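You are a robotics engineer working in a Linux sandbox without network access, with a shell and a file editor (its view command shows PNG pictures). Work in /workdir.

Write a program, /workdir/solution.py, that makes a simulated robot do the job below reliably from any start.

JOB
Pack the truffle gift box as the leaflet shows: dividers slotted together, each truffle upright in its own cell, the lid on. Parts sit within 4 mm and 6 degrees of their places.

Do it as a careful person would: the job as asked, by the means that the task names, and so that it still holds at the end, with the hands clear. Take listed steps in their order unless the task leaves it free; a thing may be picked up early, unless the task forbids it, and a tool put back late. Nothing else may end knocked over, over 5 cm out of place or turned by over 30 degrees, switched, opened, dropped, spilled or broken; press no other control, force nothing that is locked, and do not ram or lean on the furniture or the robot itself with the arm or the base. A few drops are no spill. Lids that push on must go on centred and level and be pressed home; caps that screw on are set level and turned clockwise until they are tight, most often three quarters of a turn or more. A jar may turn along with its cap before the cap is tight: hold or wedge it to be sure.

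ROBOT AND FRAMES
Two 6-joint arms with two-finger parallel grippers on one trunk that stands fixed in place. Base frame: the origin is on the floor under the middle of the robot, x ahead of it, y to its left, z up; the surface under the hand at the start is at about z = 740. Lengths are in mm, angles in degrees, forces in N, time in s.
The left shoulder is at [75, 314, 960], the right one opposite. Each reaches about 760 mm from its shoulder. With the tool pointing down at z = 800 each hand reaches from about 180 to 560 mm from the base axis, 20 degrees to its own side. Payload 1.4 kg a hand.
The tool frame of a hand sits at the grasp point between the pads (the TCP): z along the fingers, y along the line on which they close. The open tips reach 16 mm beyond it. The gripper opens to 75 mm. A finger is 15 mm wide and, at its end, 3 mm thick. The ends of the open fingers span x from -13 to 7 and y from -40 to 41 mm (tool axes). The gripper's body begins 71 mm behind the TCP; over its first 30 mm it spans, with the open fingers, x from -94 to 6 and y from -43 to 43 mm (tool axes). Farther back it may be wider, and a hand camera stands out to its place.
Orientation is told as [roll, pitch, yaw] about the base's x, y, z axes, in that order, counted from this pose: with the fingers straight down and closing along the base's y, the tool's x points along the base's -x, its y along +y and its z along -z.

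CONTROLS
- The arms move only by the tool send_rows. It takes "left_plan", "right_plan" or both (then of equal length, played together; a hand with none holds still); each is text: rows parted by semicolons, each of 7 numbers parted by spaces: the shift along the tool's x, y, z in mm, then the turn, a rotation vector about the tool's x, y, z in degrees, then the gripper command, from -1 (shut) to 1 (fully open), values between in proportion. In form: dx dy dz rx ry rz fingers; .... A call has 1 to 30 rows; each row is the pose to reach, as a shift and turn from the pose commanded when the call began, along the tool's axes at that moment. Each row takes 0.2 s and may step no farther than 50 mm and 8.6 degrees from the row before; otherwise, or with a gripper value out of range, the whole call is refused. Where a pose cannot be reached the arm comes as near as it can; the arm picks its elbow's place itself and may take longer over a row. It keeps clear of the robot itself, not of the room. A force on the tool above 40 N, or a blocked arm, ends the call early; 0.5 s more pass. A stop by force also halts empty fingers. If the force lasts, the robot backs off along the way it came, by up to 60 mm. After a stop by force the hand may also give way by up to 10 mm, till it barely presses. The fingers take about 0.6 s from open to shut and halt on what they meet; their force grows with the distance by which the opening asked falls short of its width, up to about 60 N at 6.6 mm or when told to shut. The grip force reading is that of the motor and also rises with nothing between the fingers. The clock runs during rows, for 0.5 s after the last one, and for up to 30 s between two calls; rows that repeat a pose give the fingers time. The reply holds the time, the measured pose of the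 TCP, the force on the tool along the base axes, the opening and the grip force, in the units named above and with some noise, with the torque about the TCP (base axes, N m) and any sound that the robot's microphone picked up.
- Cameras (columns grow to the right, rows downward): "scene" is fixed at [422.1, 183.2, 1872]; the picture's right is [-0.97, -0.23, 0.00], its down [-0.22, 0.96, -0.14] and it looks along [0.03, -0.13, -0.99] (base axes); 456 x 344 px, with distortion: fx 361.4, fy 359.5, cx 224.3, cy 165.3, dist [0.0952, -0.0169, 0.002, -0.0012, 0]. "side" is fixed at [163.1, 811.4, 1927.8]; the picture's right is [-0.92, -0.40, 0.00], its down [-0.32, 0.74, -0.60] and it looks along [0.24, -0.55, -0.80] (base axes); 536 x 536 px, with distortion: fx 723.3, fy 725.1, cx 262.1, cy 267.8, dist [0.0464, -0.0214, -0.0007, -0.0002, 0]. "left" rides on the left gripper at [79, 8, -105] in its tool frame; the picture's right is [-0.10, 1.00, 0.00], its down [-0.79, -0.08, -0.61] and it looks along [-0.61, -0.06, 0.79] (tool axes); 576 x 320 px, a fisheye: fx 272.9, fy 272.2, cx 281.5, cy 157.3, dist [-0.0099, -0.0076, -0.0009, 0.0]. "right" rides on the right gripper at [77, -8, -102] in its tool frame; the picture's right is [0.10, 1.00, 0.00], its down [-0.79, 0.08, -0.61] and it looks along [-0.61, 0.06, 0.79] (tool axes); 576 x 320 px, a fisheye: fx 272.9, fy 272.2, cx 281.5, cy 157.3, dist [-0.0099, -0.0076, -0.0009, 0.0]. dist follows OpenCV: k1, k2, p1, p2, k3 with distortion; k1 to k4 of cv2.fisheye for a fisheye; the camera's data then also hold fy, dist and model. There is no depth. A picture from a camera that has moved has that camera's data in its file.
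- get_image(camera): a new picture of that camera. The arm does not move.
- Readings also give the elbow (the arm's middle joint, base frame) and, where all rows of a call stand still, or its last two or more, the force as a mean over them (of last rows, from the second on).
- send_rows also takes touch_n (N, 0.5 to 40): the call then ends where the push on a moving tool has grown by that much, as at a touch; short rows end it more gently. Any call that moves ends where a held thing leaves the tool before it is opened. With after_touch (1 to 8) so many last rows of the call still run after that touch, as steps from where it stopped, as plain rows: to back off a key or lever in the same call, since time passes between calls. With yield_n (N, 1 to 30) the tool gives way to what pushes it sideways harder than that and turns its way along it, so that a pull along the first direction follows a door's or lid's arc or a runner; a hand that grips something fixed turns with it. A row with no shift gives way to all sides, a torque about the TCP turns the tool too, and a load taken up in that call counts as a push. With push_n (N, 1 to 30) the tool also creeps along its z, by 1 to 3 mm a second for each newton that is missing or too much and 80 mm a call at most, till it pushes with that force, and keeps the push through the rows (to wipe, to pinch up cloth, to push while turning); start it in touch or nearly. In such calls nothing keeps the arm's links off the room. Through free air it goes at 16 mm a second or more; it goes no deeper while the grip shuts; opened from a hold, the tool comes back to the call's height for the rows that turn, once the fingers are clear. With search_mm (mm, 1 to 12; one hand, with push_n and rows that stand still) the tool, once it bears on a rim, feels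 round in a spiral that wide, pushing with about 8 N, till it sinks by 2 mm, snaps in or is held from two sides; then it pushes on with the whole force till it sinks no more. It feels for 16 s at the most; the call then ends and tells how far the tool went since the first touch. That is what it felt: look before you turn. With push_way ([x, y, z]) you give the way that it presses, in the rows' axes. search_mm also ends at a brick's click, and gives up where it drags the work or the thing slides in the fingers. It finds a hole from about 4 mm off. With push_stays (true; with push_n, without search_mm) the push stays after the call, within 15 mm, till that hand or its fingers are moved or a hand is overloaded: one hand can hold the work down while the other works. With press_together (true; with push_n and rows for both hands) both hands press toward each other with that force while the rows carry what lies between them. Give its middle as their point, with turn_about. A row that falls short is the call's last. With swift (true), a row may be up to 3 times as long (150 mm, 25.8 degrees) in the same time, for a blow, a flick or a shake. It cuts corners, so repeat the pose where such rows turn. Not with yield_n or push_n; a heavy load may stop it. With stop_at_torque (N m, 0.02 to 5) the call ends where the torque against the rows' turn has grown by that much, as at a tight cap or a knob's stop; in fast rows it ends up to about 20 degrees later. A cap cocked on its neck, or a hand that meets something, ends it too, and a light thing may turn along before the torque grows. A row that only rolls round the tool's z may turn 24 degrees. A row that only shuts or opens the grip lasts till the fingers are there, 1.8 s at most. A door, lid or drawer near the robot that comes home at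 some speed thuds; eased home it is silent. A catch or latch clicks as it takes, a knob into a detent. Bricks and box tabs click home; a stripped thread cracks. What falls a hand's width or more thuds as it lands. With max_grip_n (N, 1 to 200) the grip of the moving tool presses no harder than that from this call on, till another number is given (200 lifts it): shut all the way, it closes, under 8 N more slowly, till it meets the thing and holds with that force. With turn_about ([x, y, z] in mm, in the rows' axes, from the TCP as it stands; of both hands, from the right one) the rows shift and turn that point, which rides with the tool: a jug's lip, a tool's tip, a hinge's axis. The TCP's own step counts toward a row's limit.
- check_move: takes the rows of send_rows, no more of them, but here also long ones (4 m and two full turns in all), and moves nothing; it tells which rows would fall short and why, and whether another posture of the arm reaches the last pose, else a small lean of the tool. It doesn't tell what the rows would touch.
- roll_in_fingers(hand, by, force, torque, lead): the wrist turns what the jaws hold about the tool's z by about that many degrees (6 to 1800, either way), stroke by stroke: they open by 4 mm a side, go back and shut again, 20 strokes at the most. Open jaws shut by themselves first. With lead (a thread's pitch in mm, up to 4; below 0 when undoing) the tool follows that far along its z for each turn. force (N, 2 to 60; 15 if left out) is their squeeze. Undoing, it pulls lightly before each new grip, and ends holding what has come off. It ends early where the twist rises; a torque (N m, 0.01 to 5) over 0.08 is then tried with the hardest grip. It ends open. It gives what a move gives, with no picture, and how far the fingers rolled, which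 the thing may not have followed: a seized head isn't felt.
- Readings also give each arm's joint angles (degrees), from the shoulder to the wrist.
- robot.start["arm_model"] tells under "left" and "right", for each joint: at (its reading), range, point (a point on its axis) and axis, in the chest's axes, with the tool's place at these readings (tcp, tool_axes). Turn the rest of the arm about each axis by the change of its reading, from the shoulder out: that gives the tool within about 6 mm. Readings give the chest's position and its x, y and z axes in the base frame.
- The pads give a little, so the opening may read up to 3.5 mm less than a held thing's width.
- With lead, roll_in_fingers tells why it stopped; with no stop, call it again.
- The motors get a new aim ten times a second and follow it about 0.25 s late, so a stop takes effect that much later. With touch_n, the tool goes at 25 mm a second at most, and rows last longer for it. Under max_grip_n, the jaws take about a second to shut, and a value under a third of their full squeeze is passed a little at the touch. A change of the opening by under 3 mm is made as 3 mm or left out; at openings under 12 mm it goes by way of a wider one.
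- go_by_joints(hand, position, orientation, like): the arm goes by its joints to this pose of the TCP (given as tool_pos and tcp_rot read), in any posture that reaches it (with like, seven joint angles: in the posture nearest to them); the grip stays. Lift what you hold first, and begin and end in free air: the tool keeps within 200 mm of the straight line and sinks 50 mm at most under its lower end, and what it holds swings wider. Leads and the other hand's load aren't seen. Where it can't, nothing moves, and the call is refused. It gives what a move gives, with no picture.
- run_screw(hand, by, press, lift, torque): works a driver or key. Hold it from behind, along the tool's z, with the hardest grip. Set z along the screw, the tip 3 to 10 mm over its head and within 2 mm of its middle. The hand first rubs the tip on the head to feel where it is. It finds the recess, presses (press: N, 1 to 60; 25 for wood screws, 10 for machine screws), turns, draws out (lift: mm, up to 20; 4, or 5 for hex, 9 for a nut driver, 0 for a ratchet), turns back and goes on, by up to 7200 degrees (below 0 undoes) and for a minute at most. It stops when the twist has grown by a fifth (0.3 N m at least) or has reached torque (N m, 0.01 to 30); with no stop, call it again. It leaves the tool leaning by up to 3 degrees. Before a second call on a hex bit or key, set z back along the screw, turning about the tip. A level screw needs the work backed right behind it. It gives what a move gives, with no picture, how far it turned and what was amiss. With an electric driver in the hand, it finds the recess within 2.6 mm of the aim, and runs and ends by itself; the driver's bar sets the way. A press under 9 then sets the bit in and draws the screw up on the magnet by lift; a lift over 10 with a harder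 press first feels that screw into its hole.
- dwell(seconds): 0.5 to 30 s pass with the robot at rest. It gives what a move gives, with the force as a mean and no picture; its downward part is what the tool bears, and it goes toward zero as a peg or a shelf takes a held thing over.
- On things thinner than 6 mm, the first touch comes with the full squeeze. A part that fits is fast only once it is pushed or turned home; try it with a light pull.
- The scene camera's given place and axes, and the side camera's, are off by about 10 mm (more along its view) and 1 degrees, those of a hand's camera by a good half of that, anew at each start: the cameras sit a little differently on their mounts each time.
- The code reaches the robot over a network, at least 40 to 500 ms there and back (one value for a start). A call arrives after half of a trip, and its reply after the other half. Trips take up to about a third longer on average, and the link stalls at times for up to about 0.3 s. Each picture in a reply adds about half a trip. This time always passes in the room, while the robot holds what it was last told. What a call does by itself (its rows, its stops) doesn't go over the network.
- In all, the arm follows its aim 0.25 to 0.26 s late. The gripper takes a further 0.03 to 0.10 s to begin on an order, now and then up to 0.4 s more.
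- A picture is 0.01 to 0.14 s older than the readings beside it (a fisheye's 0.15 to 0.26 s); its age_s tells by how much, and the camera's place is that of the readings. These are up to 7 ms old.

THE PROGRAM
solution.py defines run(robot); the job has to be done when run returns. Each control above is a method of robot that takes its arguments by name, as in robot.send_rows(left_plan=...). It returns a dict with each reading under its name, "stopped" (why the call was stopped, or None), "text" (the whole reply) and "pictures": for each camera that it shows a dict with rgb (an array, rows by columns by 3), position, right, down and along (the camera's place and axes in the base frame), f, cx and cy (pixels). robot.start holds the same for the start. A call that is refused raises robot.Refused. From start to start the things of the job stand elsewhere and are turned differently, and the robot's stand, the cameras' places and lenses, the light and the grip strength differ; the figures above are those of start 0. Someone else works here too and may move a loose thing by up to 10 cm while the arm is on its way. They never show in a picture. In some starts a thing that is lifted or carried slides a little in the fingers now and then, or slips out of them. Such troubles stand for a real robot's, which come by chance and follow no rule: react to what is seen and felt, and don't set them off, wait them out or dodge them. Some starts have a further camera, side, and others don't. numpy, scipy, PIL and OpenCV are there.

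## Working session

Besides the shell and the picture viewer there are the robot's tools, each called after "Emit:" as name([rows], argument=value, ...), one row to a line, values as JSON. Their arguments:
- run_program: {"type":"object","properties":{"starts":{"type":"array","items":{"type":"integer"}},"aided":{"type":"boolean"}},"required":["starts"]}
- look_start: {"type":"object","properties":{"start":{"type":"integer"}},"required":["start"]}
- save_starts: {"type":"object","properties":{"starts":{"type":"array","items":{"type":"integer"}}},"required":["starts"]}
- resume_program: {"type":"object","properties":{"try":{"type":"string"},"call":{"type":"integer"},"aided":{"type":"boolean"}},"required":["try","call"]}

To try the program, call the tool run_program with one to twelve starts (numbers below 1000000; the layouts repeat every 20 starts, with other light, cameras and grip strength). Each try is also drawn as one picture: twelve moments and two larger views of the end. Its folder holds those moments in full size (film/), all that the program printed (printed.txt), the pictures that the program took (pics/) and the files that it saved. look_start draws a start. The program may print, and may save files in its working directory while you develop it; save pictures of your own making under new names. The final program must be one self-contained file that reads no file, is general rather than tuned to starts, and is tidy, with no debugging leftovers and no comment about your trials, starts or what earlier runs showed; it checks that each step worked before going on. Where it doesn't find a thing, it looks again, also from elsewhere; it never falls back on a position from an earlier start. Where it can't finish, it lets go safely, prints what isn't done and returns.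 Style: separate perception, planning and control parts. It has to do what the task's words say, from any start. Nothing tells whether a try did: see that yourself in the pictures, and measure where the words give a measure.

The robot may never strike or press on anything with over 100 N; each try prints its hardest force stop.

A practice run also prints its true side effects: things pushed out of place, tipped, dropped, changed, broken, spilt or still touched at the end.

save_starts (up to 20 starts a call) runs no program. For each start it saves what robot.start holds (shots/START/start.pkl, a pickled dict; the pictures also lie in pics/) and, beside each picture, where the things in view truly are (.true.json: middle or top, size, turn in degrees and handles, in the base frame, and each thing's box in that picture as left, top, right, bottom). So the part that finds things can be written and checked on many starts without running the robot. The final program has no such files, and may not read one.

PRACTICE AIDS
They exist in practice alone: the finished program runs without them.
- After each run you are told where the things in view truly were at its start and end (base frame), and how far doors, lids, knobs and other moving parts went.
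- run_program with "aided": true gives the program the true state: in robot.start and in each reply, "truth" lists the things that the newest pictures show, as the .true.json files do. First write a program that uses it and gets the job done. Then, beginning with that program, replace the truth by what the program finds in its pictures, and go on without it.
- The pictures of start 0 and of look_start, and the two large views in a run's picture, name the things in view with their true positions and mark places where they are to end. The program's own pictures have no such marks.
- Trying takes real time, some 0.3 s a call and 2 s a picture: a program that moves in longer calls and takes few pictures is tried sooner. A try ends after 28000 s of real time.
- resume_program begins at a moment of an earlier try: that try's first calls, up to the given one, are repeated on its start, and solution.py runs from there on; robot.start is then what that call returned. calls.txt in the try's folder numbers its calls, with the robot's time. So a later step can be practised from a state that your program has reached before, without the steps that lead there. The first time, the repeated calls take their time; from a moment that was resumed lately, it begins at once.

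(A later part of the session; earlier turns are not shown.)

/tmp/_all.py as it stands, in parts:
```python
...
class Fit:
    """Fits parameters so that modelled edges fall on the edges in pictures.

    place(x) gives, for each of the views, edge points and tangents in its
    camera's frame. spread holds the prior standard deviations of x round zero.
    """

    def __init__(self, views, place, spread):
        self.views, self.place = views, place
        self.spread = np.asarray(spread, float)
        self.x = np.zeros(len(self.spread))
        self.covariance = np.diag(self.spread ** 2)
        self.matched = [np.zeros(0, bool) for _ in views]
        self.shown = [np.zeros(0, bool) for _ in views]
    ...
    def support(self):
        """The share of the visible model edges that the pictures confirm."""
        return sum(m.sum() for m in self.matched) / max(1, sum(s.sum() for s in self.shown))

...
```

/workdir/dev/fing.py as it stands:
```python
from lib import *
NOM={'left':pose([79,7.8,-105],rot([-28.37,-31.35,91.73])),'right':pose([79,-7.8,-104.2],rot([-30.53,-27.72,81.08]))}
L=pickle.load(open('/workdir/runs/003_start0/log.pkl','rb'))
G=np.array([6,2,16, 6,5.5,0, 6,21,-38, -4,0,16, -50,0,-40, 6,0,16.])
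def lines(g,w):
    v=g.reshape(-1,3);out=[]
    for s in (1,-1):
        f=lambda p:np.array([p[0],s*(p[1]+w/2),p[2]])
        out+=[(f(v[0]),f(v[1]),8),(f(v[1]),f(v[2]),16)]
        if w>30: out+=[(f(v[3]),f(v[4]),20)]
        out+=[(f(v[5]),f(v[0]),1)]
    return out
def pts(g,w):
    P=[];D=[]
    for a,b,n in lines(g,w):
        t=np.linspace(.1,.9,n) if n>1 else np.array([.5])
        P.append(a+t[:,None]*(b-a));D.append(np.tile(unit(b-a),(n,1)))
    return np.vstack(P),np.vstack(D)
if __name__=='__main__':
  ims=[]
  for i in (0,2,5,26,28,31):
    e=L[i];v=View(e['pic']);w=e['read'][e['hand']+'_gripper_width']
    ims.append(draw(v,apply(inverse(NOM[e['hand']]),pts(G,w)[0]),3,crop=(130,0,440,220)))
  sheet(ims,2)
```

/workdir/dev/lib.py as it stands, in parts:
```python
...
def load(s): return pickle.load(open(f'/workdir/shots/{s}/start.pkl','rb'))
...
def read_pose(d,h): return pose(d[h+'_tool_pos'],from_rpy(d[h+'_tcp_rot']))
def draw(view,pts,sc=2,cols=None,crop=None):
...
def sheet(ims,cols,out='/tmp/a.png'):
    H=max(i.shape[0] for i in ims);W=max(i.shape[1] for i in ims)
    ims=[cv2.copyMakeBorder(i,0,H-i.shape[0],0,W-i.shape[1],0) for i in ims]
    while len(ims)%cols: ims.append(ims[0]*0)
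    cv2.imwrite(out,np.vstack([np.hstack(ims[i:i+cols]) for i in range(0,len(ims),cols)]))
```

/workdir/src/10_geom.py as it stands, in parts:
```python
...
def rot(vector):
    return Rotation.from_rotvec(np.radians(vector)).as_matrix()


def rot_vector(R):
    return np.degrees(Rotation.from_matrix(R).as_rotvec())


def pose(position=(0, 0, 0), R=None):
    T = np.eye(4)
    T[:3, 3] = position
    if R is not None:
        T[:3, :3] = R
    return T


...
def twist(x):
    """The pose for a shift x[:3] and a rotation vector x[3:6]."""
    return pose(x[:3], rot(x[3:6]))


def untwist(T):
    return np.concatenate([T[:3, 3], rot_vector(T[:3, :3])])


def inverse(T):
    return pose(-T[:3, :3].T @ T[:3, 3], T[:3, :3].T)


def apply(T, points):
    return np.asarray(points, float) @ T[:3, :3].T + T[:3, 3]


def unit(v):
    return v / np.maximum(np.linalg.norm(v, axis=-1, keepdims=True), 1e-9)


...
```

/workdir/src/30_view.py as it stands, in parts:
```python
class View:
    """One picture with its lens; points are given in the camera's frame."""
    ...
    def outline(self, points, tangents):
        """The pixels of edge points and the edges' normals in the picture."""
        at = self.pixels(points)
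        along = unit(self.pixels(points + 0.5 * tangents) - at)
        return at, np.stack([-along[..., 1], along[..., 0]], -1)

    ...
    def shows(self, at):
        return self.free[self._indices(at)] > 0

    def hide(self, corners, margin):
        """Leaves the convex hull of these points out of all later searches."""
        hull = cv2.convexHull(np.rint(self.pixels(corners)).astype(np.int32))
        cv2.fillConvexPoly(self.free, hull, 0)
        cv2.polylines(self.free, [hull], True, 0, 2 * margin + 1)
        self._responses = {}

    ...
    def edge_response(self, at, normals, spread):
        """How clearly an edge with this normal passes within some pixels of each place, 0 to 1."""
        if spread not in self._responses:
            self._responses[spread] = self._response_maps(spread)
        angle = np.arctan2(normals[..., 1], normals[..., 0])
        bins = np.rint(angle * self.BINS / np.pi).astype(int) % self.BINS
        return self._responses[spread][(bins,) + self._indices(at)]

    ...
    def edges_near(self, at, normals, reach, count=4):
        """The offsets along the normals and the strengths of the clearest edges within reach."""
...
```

View /tmp/a.png

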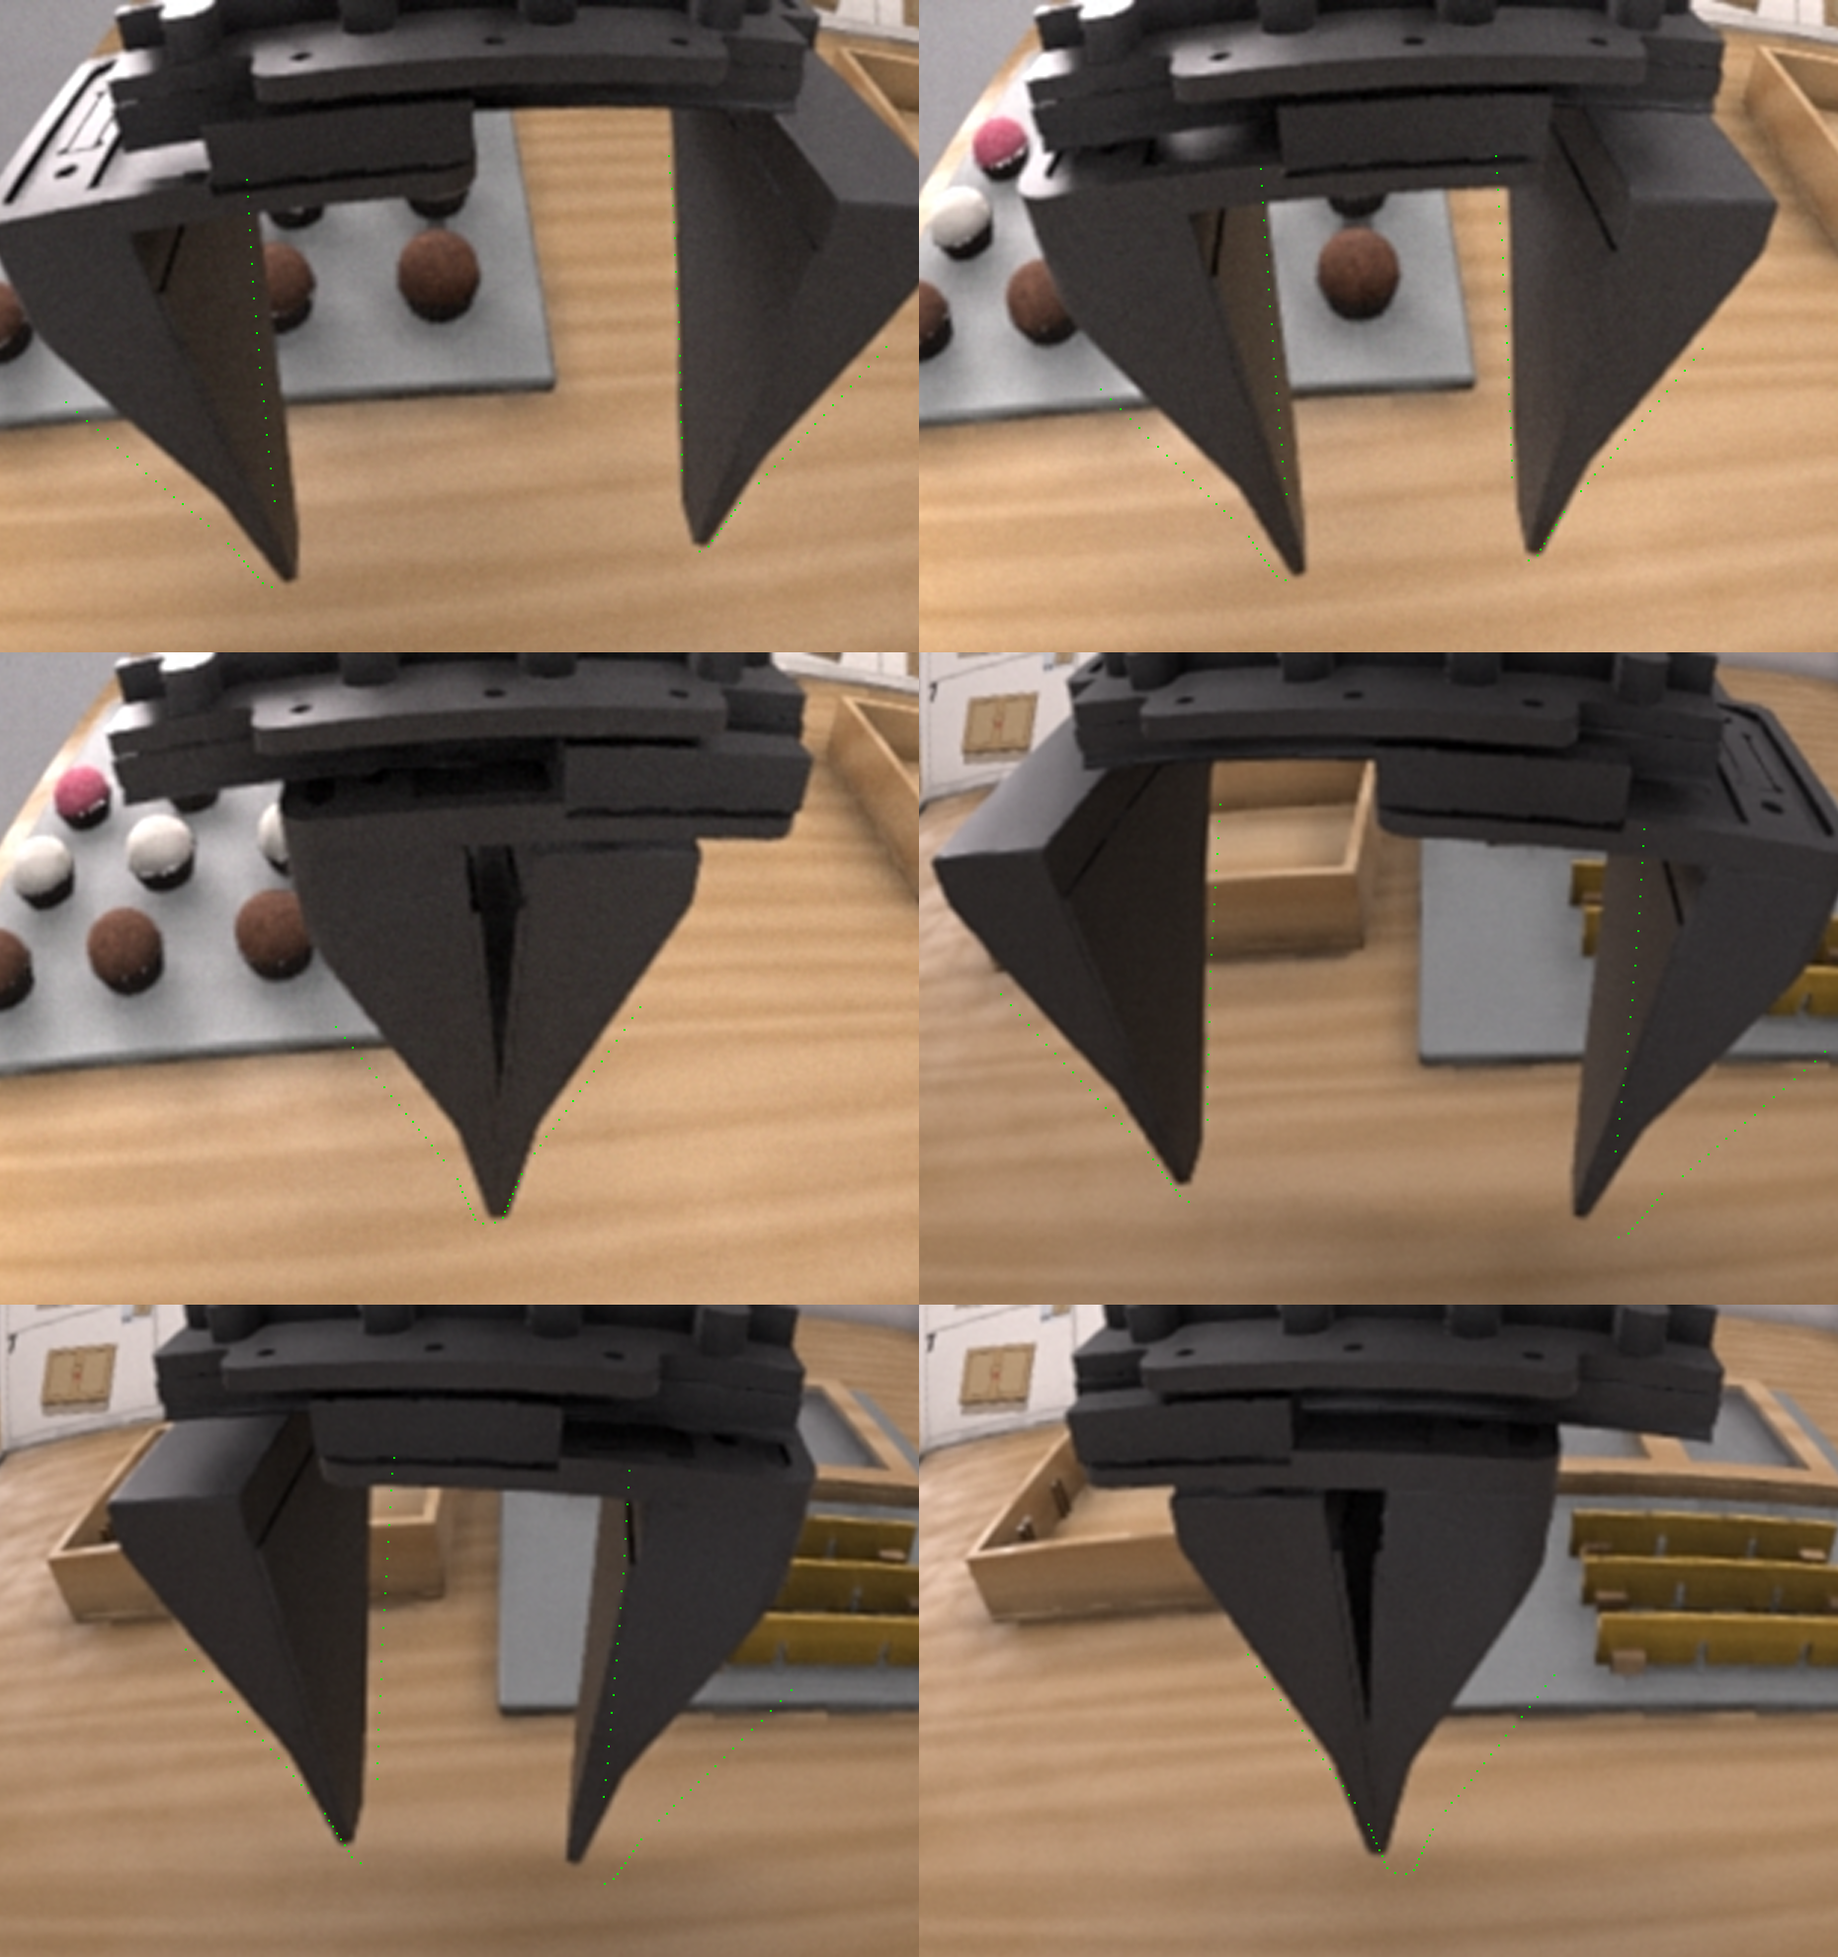

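```bash
cd /workdir; python3 - <<'E'
s=open('src/10_geom.py').read()
s=s.replace('''def pose(position=(0, 0, 0), R=None):
    T = np.eye(4)
    T[:3, 3] = position
    if R is not None:
        T[:3, :3] = R
    return T
''','''def pose(position=(0, 0, 0), R=np.eye(3)):
    T = np.zeros(np.broadcast_shapes(np.shape(position)[:-1], np.shape(R)[:-2]) + (4, 4))
    T[..., :3, :3] = R
    T[..., :3, 3] = position
    T[..., 3, 3] = 1
    return T
''')
s=s.replace('''    """The pose for a shift x[:3] and a rotation vector x[3:6]."""
    return pose(x[:3], rot(x[3:6]))''','''    """The pose (or poses) for a shift and a rotation vector, six numbers in all."""
    return pose(x[..., :3], rot(x[..., 3:6]))''')
s=s.replace('''    return np.asarray(points, float) @ T[:3, :3].T + T[:3, 3]
''','''    points = np.asarray(points, float)
    return rotate(T, points) + (T[..., None, :3, 3] if points.ndim > 1 else T[..., :3, 3])


def rotate(T, vectors):
    return vectors @ np.swapaxes(T[..., :3, :3], -1, -2)
''')
open('src/10_geom.py','w').write(s)
E
cat > src/35_fit.py <<'E'
class Edges:
    """Sample points on a thing's edges, with the edges' directions."""

    def __init__(self, points=(), tangents=()):
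        self.points = np.reshape(np.asarray(points, float), (-1, 3))
        self.tangents = np.reshape(np.asarray(tangents, float), (-1, 3))

    @staticmethod
    def along(polylines, spacing):
        edges = Edges()
        for line in polylines:
            line = np.asarray(line, float)
            for a, b in zip(line[:-1], line[1:]):
                count = max(1, int(round(np.linalg.norm(b - a) / spacing)))
                shares = (np.arange(count)[:, None] + 0.5) / count
                edges += Edges(a + shares * (b - a), np.tile(unit(b - a), (count, 1)))
        return edges

    def __add__(self, other):
        return Edges(np.vstack([self.points, other.points]), np.vstack([self.tangents, other.tangents]))

    def __getitem__(self, chosen):
        return Edges(self.points[chosen], self.tangents[chosen])

    def __len__(self):
        return len(self.points)

    def moved(self, T):
        return Edges(apply(T, self.points), rotate(T, self.tangents))


class Fit:
    """Fits parameters so that modelled edges fall on the edges in pictures.

    A sight is (view, edges, placer): placer(x) gives the edges' pose in the
    view's camera frame. spread holds the prior standard deviations of x round zero.
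    """

    def __init__(self, sights, spread):
        self.sights = list(sights)
        self.spread = np.asarray(spread, float)
        self.x = np.zeros(len(self.spread))
        self.covariance = np.diag(self.spread ** 2)
        self.shown = self.matched = [np.zeros(0, bool) for _ in self.sights]

    def _outlines(self, x, stride=1):
        outlines = []
        for view, edges, placer in self.sights:
            T = placer(x)
            outlines.append(view.outline(apply(T, edges.points[::stride]), rotate(T, edges.tangents[::stride])))
        return outlines

    def _jacobian(self, at, normals):
        nudged = self.x + 0.01 * np.eye(len(self.x))
        pixels = np.concatenate([view.pixels(apply(placer(nudged), edges.points))
                                 for view, edges, placer in self.sights], 1)
        return ((pixels - at) * normals).sum(2).T / 0.01

    def _score(self, xs, blur, stride):
        responses = [view.edge_response(at, normals, blur)
                     for (view, _, _), (at, normals) in zip(self.sights, self._outlines(xs, stride))]
        return np.concatenate(responses, -1).mean(-1) - 0.002 * ((xs / self.spread) ** 2).sum(-1)

    def search(self, draws=2500, blurs=(10, 6, 4, 2), finalists=5):
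        """Finds the parameters from afar: random draws that narrow in, then a fit of the best."""
        random = np.random.default_rng(0)
        stride = max(1, sum(len(edges) for _, edges, _ in self.sights) // 130)
        xs = random.normal(size=(draws, len(self.x))) * self.spread * 1.2
        xs[0] = self.x
        at, normals = (np.vstack(part) for part in zip(*self._outlines(self.x)))
        jacobian = self._jacobian(at, normals)
        stiffness = jacobian.T @ jacobian / len(at)
        for blur in blurs:
            best = xs[np.argsort(-self._score(xs, blur, stride))[:draws // 50]]
            steps = np.linalg.inv(stiffness * 9 / blur ** 2 + np.diag(6 / self.spread ** 2))
            xs = np.repeat(best, 30, 0)
            xs = np.vstack([best, xs + random.normal(size=xs.shape) @ np.linalg.cholesky(steps).T])
        xs = xs[np.argsort(-self._score(xs, blurs[-1], stride))]
        results = []
        for _ in range(finalists):
            self.x = xs[0]
            self.refine((4, 2.5, 2))
            results.append((self.weights.sum() - 0.5 * ((self.x / self.spread) ** 2).sum(), self.x))
            away = xs - xs[0]
            xs = xs[((away @ stiffness) * away).sum(1) > 2.5 ** 2]
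            if not len(xs):
                break
        self.x = max(results, key=lambda result: result[0])[1]
        return self.refine((2, 2))

    def refine(self, reaches=(6, 4, 2.5, 2)):
        for reach in reaches:
            self._step(reach)
        return self

    def _step(self, reach):
        views = [view for view, _, _ in self.sights]
        outlines = self._outlines(self.x)
        self.shown = [view.shows(at) for view, (at, _) in zip(views, outlines)]
        found = [view.edges_near(at, normals, reach) for view, (at, normals) in zip(views, outlines)]
        at, normals = (np.vstack(part) for part in zip(*outlines))
        offsets, strengths = (np.vstack(part) for part in zip(*found))
        clear = strengths ** 2 / (strengths ** 2 + 0.04 ** 2) * np.concatenate(self.shown)[:, None]
        jacobian = self._jacobian(at, normals)
        prior = np.diag(self.spread ** -2.0)
        step = np.zeros(len(self.x))
        rows = np.arange(len(at))
        for width in np.geomspace(0.6 * reach, max(0.25 * reach, 0.8), 5):
            misses = offsets - (jacobian @ step)[:, None]
            weights = clear / (1 + (misses / width) ** 2) ** 2
            chosen = weights.argmax(1)
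            weight = weights[rows, chosen] / max(width, 1.0) ** 2
            information = jacobian.T @ (jacobian * weight[:, None]) + prior
            step = np.linalg.solve(information, jacobian.T @ (weight * offsets[rows, chosen]) - prior @ self.x)
        self.x = self.x + step
        self.covariance = np.linalg.inv(information)
        self.misses = offsets[rows, chosen] - jacobian @ step
        self.weights = weights[rows, chosen]
        good = (np.abs(self.misses) < 1.0) & (clear[rows, chosen] > 0.25)
        self.matched = np.split(good, np.cumsum([len(s) for s in self.shown])[:-1])

    @property
    def support(self):
        """The share of the visible model edges that the pictures confirm."""
        return sum(m.sum() for m in self.matched) / max(1, sum(s.sum() for s in self.shown))

    @property
    def deviation(self):
        return np.sqrt(np.diag(self.covariance))


E
cat >> dev/lib.py <<'E'
class ShapeFit(Fit):
    """place(x)-> list of Edges in camera frames; for identification only"""
    def __init__(s,views,place,spread):
        Fit.__init__(s,[(v,None,None) for v in views],spread);s.place=place;s.views=views
    def _outlines(s,x,stride=1): return [v.outline(e.points,e.tangents) for v,e in zip(s.views,s.place(x))]
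    def _jacobian(s,at,normals):
        return np.stack([((np.vstack([v.pixels(e.points) for v,e in zip(s.views,s.place(s.x+0.01*d))])-at)*normals).sum(1)/0.01 for d in np.eye(len(s.x))],1)
NOM={'left':pose([79,7.8,-105],rot([-28.37,-31.35,91.73])),'right':pose([79,-7.8,-104.2],rot([-30.53,-27.72,81.08]))}
E
cat > dev/fing2.py <<'E'
from fing import *
import time
G=np.array([6,2,16, 6,5.2,0, 6,19,-38, -4,0,16, -50,0,-40, 6,0,16.])
groups=[]
for h,idx in (('left',range(0,6)),('right',range(26,32))):
    groups.append((h,[(View(L[i]['pic']),L[i]['read'][h+'_gripper_width']) for i in idx]))
for s in range(1,20):
    d=load(s)
    for h in ('left','right'): groups.append((h,[(View(d['pictures'][h]),74.9)]))
SP=[4,4,4,1,1,1]
def mounts(G,first):
    out=[]
    for k,(h,vs) in enumerate(groups):
        f=Fit([(v,Edges(*pts(G,w)),lambda x,h=h:twist(x)@inverse(NOM[h])) for v,w in vs],SP)
        if first is None: f.search()
        else: f.x=first[k].copy();f.refine()
        out.append(f.x);sup.append(f.support)
        for v,w in vs: v._responses={}
    return np.array(out)
sup=[];t=time.time();X=mounts(G,None);print(time.time()-t,np.round(sup,2))
views=[v for h,vs in groups for v,w in vs]
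gs=np.array([.01,1,.01, .5,1,3, 2,2,.01, 2,.01,.01, 4,1.5,.01, .01,.01,.01])
def place(x):
    g=G+x[:18];out=[];c={}
    for k,(h,vs) in enumerate(groups):
        T=twist(x[18+6*k:24+6*k])@inverse(NOM[h])
        for v,w in vs:
            if w not in c: c[w]=Edges(*pts(g,w))
            out.append(c[w].moved(T))
    return out
f=ShapeFit(views,place,np.concatenate([gs,np.tile(SP,len(groups))]));f.x[18:]=X.ravel()
f.refine((5,4,3,2,2));g=G+f.x[:18];print(g.reshape(-1,3),f.deviation[:18],f.support,np.median(abs(f.misses)))
X=f.x[18:].reshape(-1,6);print(X[:8],X.mean(0),X.std(0),X[::2].mean(0),X[1::2].mean(0));print(f.deviation[18:36])
print([round(m.mean(),2) for m in f.matched])
E_=place(f.x)
sheet([draw(views[i],E_[i].points,3,crop=(130,0,440,220)) for i in (0,5,6,9,12,15)],2)
E
cd dev; python3 fing2.py
```

```text
16.702215433120728 [0.57 0.64 0.67 0.69 0.68 0.73 0.63 0.67 0.64 0.69 0.68 0.71 0.74 0.7  0.63 0.73 0.66 0.72 0.66 0.67 0.66 0.77 0.62 0.68 0.71 0.73 0.64 0.71 0.63 0.76 0.68 0.73 0.67
 0.72 0.69 0.63 0.66 0.77 0.71 0.67]
[[  6.     2.95  16.  ]
 [  6.36   7.45 -11.25]
 [  6.72  18.14 -38.  ]
 [ -7.05  -0.    16.  ]
 [-54.14   2.29 -40.  ]
 [  6.    -0.    16.  ]] [0.01 0.11 0.01 0.26 0.14 0.48 0.37 0.35 0.01 0.43 0.01 0.01 0.91 0.18 0.01 0.01 0.01 0.01] 0.9577464788732394 0.08446438940205822
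[[ 0.23 -1.03  8.08 -0.59 -0.76 -0.3 ]
 [ 5.49  2.71 14.17  0.08 -0.3  -0.11]
 [-2.27 -2.44  9.16  0.34  0.18  0.21]
 [ 0.59 -6.83  6.79  0.33  0.28 -0.06]
 [-1.84  3.98 -2.01  0.1  -0.64 -0.44]
 [-0.46  2.02  0.35  0.48  0.21 -0.01]
 [-1.63 -2.28  4.71 -0.5   0.    0.17]
 [ 4.85 -0.62  6.88  0.43 -0.08 -0.17]] [ 0.25  0.78 -0.54 -0.12 -0.05 -0.14] [2.78 3.34 6.84 0.33 0.31 0.35] [ 0.04  0.04 -1.28 -0.21 -0.07 -0.2 ] [ 0.46  1.52  0.2  -0.03 -0.03 -0.08]
[0.32 0.55 0.5  0.24 0.13 0.1  0.35 0.59 0.52 0.26 0.15 0.1  1.4  0.78 0.6  0.36 0.51 0.27]
[np.float64(0.96), np.float64(0.99), np.float64(0.97), np.float64(1.0), np.float64(1.0), np.float64(0.06), np.float64(0.99), np.float64(0.99), np.float64(0.98), np.float64(1.0), np.float64(1.0), np.float64(0.04), np.float64(0.98), np.float64(0.97), np.float64(0.98), np.float64(0.98), np.float64(0.97), np.float64(0.98), np.float64(0.99), np.float64(0.98), np.float64(0.99), np.float64(1.0), np.float64(1.0), np.float64(0.98), np.float64(0.99), np.float64(1.0), np.float64(0.98), np.float64(0.96), np.float64(0.99), np.float64(1.0), np.float64(0.94), np.float64(0.98), np.float64(0.98), np.float64(1.0), np.float64(0.98), np.float64(0.99), np.float64(0.98), np.float64(0.99), np.float64(0.97), np.float64(0.99), np.float64(0.99), np.float64(0.99), np.float64(0.91), np.float64(0.99), np.float64(1.0), np.float64(0.98), np.float64(0.92), np.float64(0.98), np.float64(0.99), np.float64(0.97)]
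```

View /tmp/a.png

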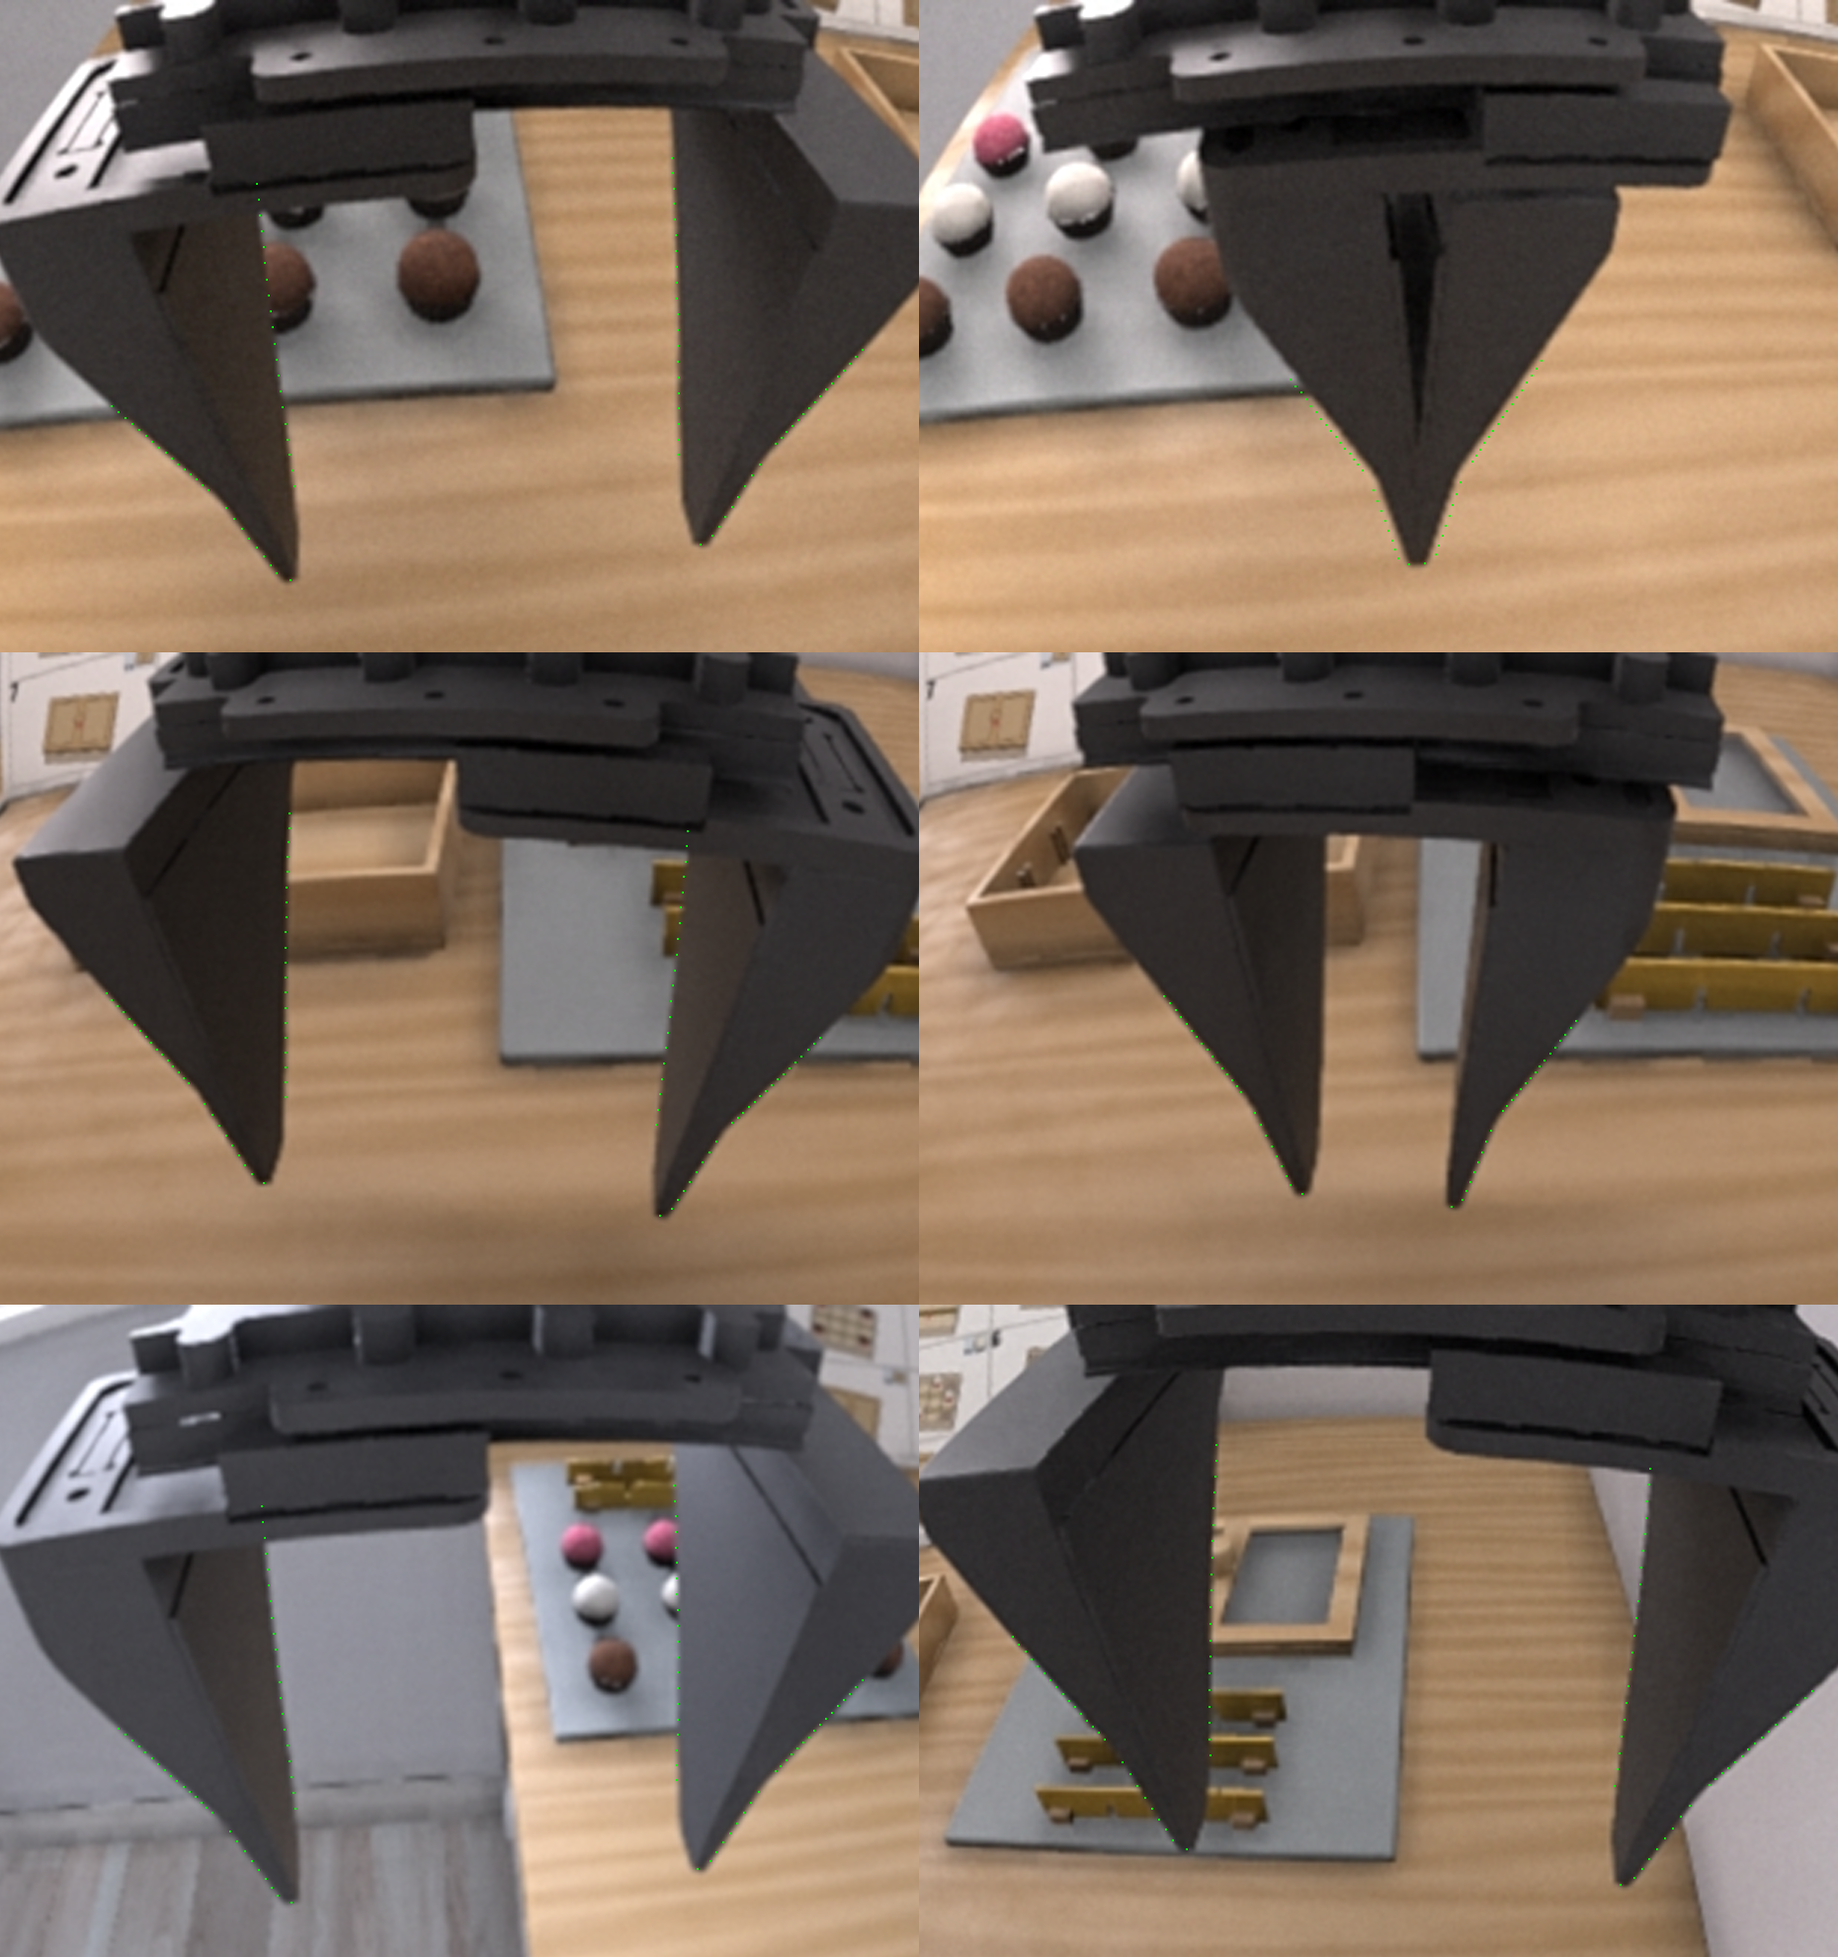

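```bash
cd /workdir; cat > dev/shapes0.py <<'E'
from lib import *
def finger_edges(w):
    lines=[]
    for s in (1,-1):
        f=lambda *ps:[(x,s*(y+w/2),z) for x,y,z in ps]
        lines+=[f((6,2.75,15.9),(6,0.2,15.9)) and f((6,2.3,16),(6,0.7,16)),f((6,3.2,14.5),(6.3,7.2,-9.7)),f((6.4,8,-12.6),(6.7,17.7,-37))]
        if w>30: lines+=[f((-10,0.15,12.5),(-43,1.75,-26.8))]
    return Edges.along(lines,1.6)
def hide_hand(v,mount,w):
    C=inverse(mount)
    for s in (1,-1):
        f=lambda *ps:apply(C,[(x,s*(y+w/2),z) for x,y,z in ps])
        mid=[(6.4,0,-11),(6.4,7.5,-11),(-30,1,-11),(-30,7.5,-11)]
        v.hide(f((6,0,16),(6,3,16),(-7,0,16),(-7,3,16),*mid),3)
        v.hide(f(*mid,(7,0,-70),(7,27,-58),(7,27,-72),(-80,3,-70),(-80,25,-72),(-54,2,-40)),3)
    v.hide(apply(C,[(x,y,z) for x in (8,-40,-94) for y in (-46,-15,15,46) for z in (-66,-100)]),3)
def calibrate(h,vs):
    f=Fit([(v,finger_edges(w),lambda x:twist(x)@inverse(NOM[h])) for v,w in vs],[4,4,8,.6,.6,.6]).search()
    return inverse(twist(f.x)@inverse(NOM[h])),f
def sphere_edges(c,eye,r=15,low=-1,n=40):
    d=np.asarray(c)-eye;D=np.linalg.norm(d);a=unit(np.cross(d,[0.01,0.02,1]));b=np.cross(a,d/D)
    t=np.linspace(0,2*np.pi,n,endpoint=False)[:,None]
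    P=c-d*(r/D)**2+r*np.sqrt(1-(r/D)**2)*(np.cos(t)*a+np.sin(t)*b)
    return Edges(P,-np.sin(t)*a+np.cos(t)*b)[P[:,2]>c[2]+low]
def hidden(P,eye,boxes=(),balls=()):
    out=np.zeros(len(P),bool);d=P-eye;d=np.where(abs(d)<1e-9,1e-9,d)
    for lo,hi in boxes:
        a=(np.array(lo)+.15-eye)/d;b=(np.array(hi)-.15-eye)/d
        t0=np.minimum(a,b).max(1);t1=np.maximum(a,b).min(1)
        out|=(t0<t1)&(t0<1)&(t1>0)
    for c,r in balls:
        t=np.clip(((c-eye)*d).sum(1)/(d*d).sum(1),0,1)
        out|=np.linalg.norm(eye+t[:,None]*d-c,axis=1)<r
    return out
def cub(lo,hi):
    (a,b,c),(d,e,f)=lo,hi
    return [[(a,b,z),(d,b,z),(d,e,z),(a,e,z),(a,b,z)] for z in (c,f)]+[[(x,y,c),(x,y,f)] for x in (a,d) for y in (b,e)]
def getlog(run):
    L=pickle.load(open(glob.glob(f'/workdir/runs/{run}*/log.pkl')[0],'rb'));M={}
    for h in ('left','right'):
        vs=[(View(e['pic']),e['read'][h+'_gripper_width']) for e in L if e['tag']=='fing' and e['hand']==h and e['read'][h+'_gripper_width']>5]
        M[h],f=calibrate(h,vs[:5]);print(h,f.x,f.support,f.deviation)
    for e in L:
        h=e['cam'];v=e['view']=View(e['pic']);hide_hand(v,M[h],e['read'][h+'_gripper_width']);e['T']=read_pose(e['read'],h);e['M']=M[h]
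    return L,M
E
cat > dev/g1.py <<'E'
from shapes0 import *
L,M=getlog('003')
TR=[np.array([x,y,763.]) for x in (468,528,588) for y in (263,321,379,437)]
DV=[((x-1,267,748),(x+1,433,770)) for x in (658,698)]
ims=[];res=[]
for i,e in enumerate(L):
    if e['tag']!='lmat':continue
    v=e['view'];T=e['T'];x0=np.zeros(6)
    for it in range(2):
        C=T@twist(x0)@e['M'];eye=C[:3,3]
        E_=sum([sphere_edges(c,eye) for c in TR],Edges())+Edges.along([l for d in DV for l in cub(*d)],3)
        E_=E_[~hidden(E_.points,eye,DV,[(c,14.7) for c in TR])]
        f=Fit([(v,E_,lambda x:inverse(e['M'])@twist(x)@inverse(T))],[6,6,6,3,3,3])
        if it==0: f.search()
        else: f.x=xs;f.refine()
        xs=f.x;x0=untwist(inverse(twist(f.x)))
    Tt=T@twist(x0);e['Tt']=Tt
    print(i,round(f.support,2),'world err',Tt[:3,3]-T[:3,3],rot_vector(Tt[:3,:3]@T[:3,:3].T),'tool',x0[3:],f.deviation,e['read']['left_joint angles'])
    res.append((i,Tt))
    im=draw(v,apply(inverse(Tt@e['M']),E_.points),1.6);im[cv2.resize(v.free,im.shape[1::-1])[::-1,::-1]==0]//=2;ims.append(im)
pickle.dump(res,open('/tmp/lmat.pkl','wb'))
sheet([ims[k] for k in (0,1,4,7,8,-1)],2)
E
cd dev; python3 g1.py
```

```text
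left [ 0.18 -1.04  8.2  -0.57 -0.75 -0.3 ] 0.998046875 [0.27 0.32 0.23 0.16 0.11 0.09]
right [ 5.41  2.63 14.34  0.07 -0.26 -0.12] 1.0 [0.28 0.34 0.25 0.17 0.11 0.09]
7 0.55 world err [-9.11 -1.65  5.87] [-0.99 -3.93  2.26] tool [ 0.99 -3.93 -2.27] [0.17 0.29 0.29 0.2  0.08 0.12] [-6.1, 55.4, 0.0, 57.5, 66.5, 90.0, -5.8]
8 0.83 world err [ 0.49 -1.48  2.03] [-1.3   3.81  2.15] tool [ 1.28  3.81 -2.15] [0.24 0.48 0.38 0.19 0.1  0.09] [-6.2, 48.0, 0.0, 60.3, 71.7, 90.0, -5.8]
9 0.81 world err [-2.55  0.15 -0.34] [-0.51  3.88  2.24] tool [ 2.15  3.13 -2.43] [0.16 0.16 0.23 0.11 0.11 0.06] [1.5, 53.9, 0.0, 63.9, 57.7, 87.7, -28.0]
10 0.79 world err [-0.67 -3.64  0.24] [-1.45  3.4   2.02] tool [-0.6   3.66 -1.99] [0.17 0.15 0.25 0.11 0.11 0.06] [-13.4, 58.2, 0.0, 55.8, 60.9, 91.2, 16.1]
11 0.87 world err [-4.1   2.21 -2.15] [-0.78  4.27  2.49] tool [ 4.27 -0.75 -2.5 ] [0.14 0.16 0.18 0.1  0.09 0.05] [-0.7, 55.4, 0.0, 63.7, 61.2, 89.8, -90.3]
12 0.9 world err [-10.43   2.33  -7.56] [0.05 5.19 2.01] tool [ 5.17 -0.17 -2.03] [0.21 0.2  0.22 0.11 0.16 0.08] [5.0, 66.0, 0.0, 38.5, 80.5, 89.3, -85.4]
13 0.83 world err [-2.47 -3.24 -4.88] [-1.64  3.66  1.77] tool [ 0.98  3.64 -2.24] [0.15 0.26 0.24 0.18 0.07 0.09] [-5.9, 48.6, 0.0, 70.1, 41.9, 87.6, -6.0]
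14 0.74 world err [-3.65  0.01 -6.08] [-1.78  3.96  1.9 ] tool [ 0.81  3.96 -2.48] [0.15 0.21 0.2  0.17 0.09 0.08] [-5.2, 60.8, 0.0, 52.0, 42.0, 87.8, -4.9]
15 0.82 world err [-2.75 -1.64 -9.39] [-2.    4.36  1.49] tool [ 0.81  4.35 -2.36] [0.09 0.12 0.15 0.11 0.08 0.05] [-5.4, 62.5, 0.0, 54.3, 28.3, 86.9, -4.8]
16 0.84 world err [-2.37 -2.32 -4.69] [-1.88  3.66  1.69] tool [ 1.18  3.65 -2.25] [0.16 0.27 0.24 0.19 0.07 0.11] [-6.0, 48.7, 0.0, 69.8, 41.7, 87.8, -5.4]
17 0.61 world err [-9.73 -2.88  5.97] [-1.2  -4.04  2.1 ] tool [ 1.2  -4.05 -2.08] [0.17 0.28 0.3  0.18 0.08 0.13] [-6.1, 55.1, 0.0, 57.5, 67.1, 89.6, -5.8]
18 0.58 world err [-9.52 -2.24  6.39] [-1.   -3.25  2.19] tool [ 0.98 -3.26 -2.18] [0.16 0.27 0.28 0.19 0.08 0.11] [-5.9, 58.0, 0.0, 51.9, 69.6, 89.6, -5.8]
19 0.6 world err [-8.6  -2.31  4.33] [-1.01 -2.74  2.18] tool [ 1.03 -2.75 -2.15] [0.18 0.33 0.29 0.22 0.1  0.13] [-5.9, 55.6, 0.0, 57.2, 67.6, 89.6, -5.8]
20 0.58 world err [-8.44 -3.67  5.08] [-0.74 -2.91  2.08] tool [ 0.76 -2.91 -2.06] [0.18 0.32 0.31 0.21 0.1  0.12] [-6.9, 55.5, 0.0, 57.1, 67.5, 89.7, -6.5]
21 0.58 world err [-8.6  -0.98  4.55] [-0.91 -2.78  2.34] tool [ 0.92 -2.8  -2.32] [0.18 0.33 0.29 0.22 0.1  0.13] [-5.9, 55.3, 0.0, 58.1, 67.0, 89.6, -5.9]
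22 0.61 world err [-10.94  -0.88   5.03] [-0.88 -4.16  2.27] tool [ 0.88 -4.18 -2.24] [0.17 0.3  0.31 0.18 0.08 0.12] [-5.9, 55.0, 0.0, 56.6, 68.5, 89.6, -5.9]
23 0.52 world err [-9.96 -0.32  5.76] [-1.23 -3.87  2.16] tool [ 1.23 -3.89 -2.13] [0.17 0.31 0.3  0.2  0.08 0.13] [-5.9, 55.2, 0.0, 57.6, 67.3, 89.7, -5.9]
24 0.81 world err [  0.64   0.75 -11.21] [-2.22  3.69  1.15] tool [ 0.81  3.69 -2.37] [0.21 0.21 0.26 0.11 0.05 0.08] [-3.7, 22.6, 0.0, 134.6, -21.7, 87.5, -3.0]
```

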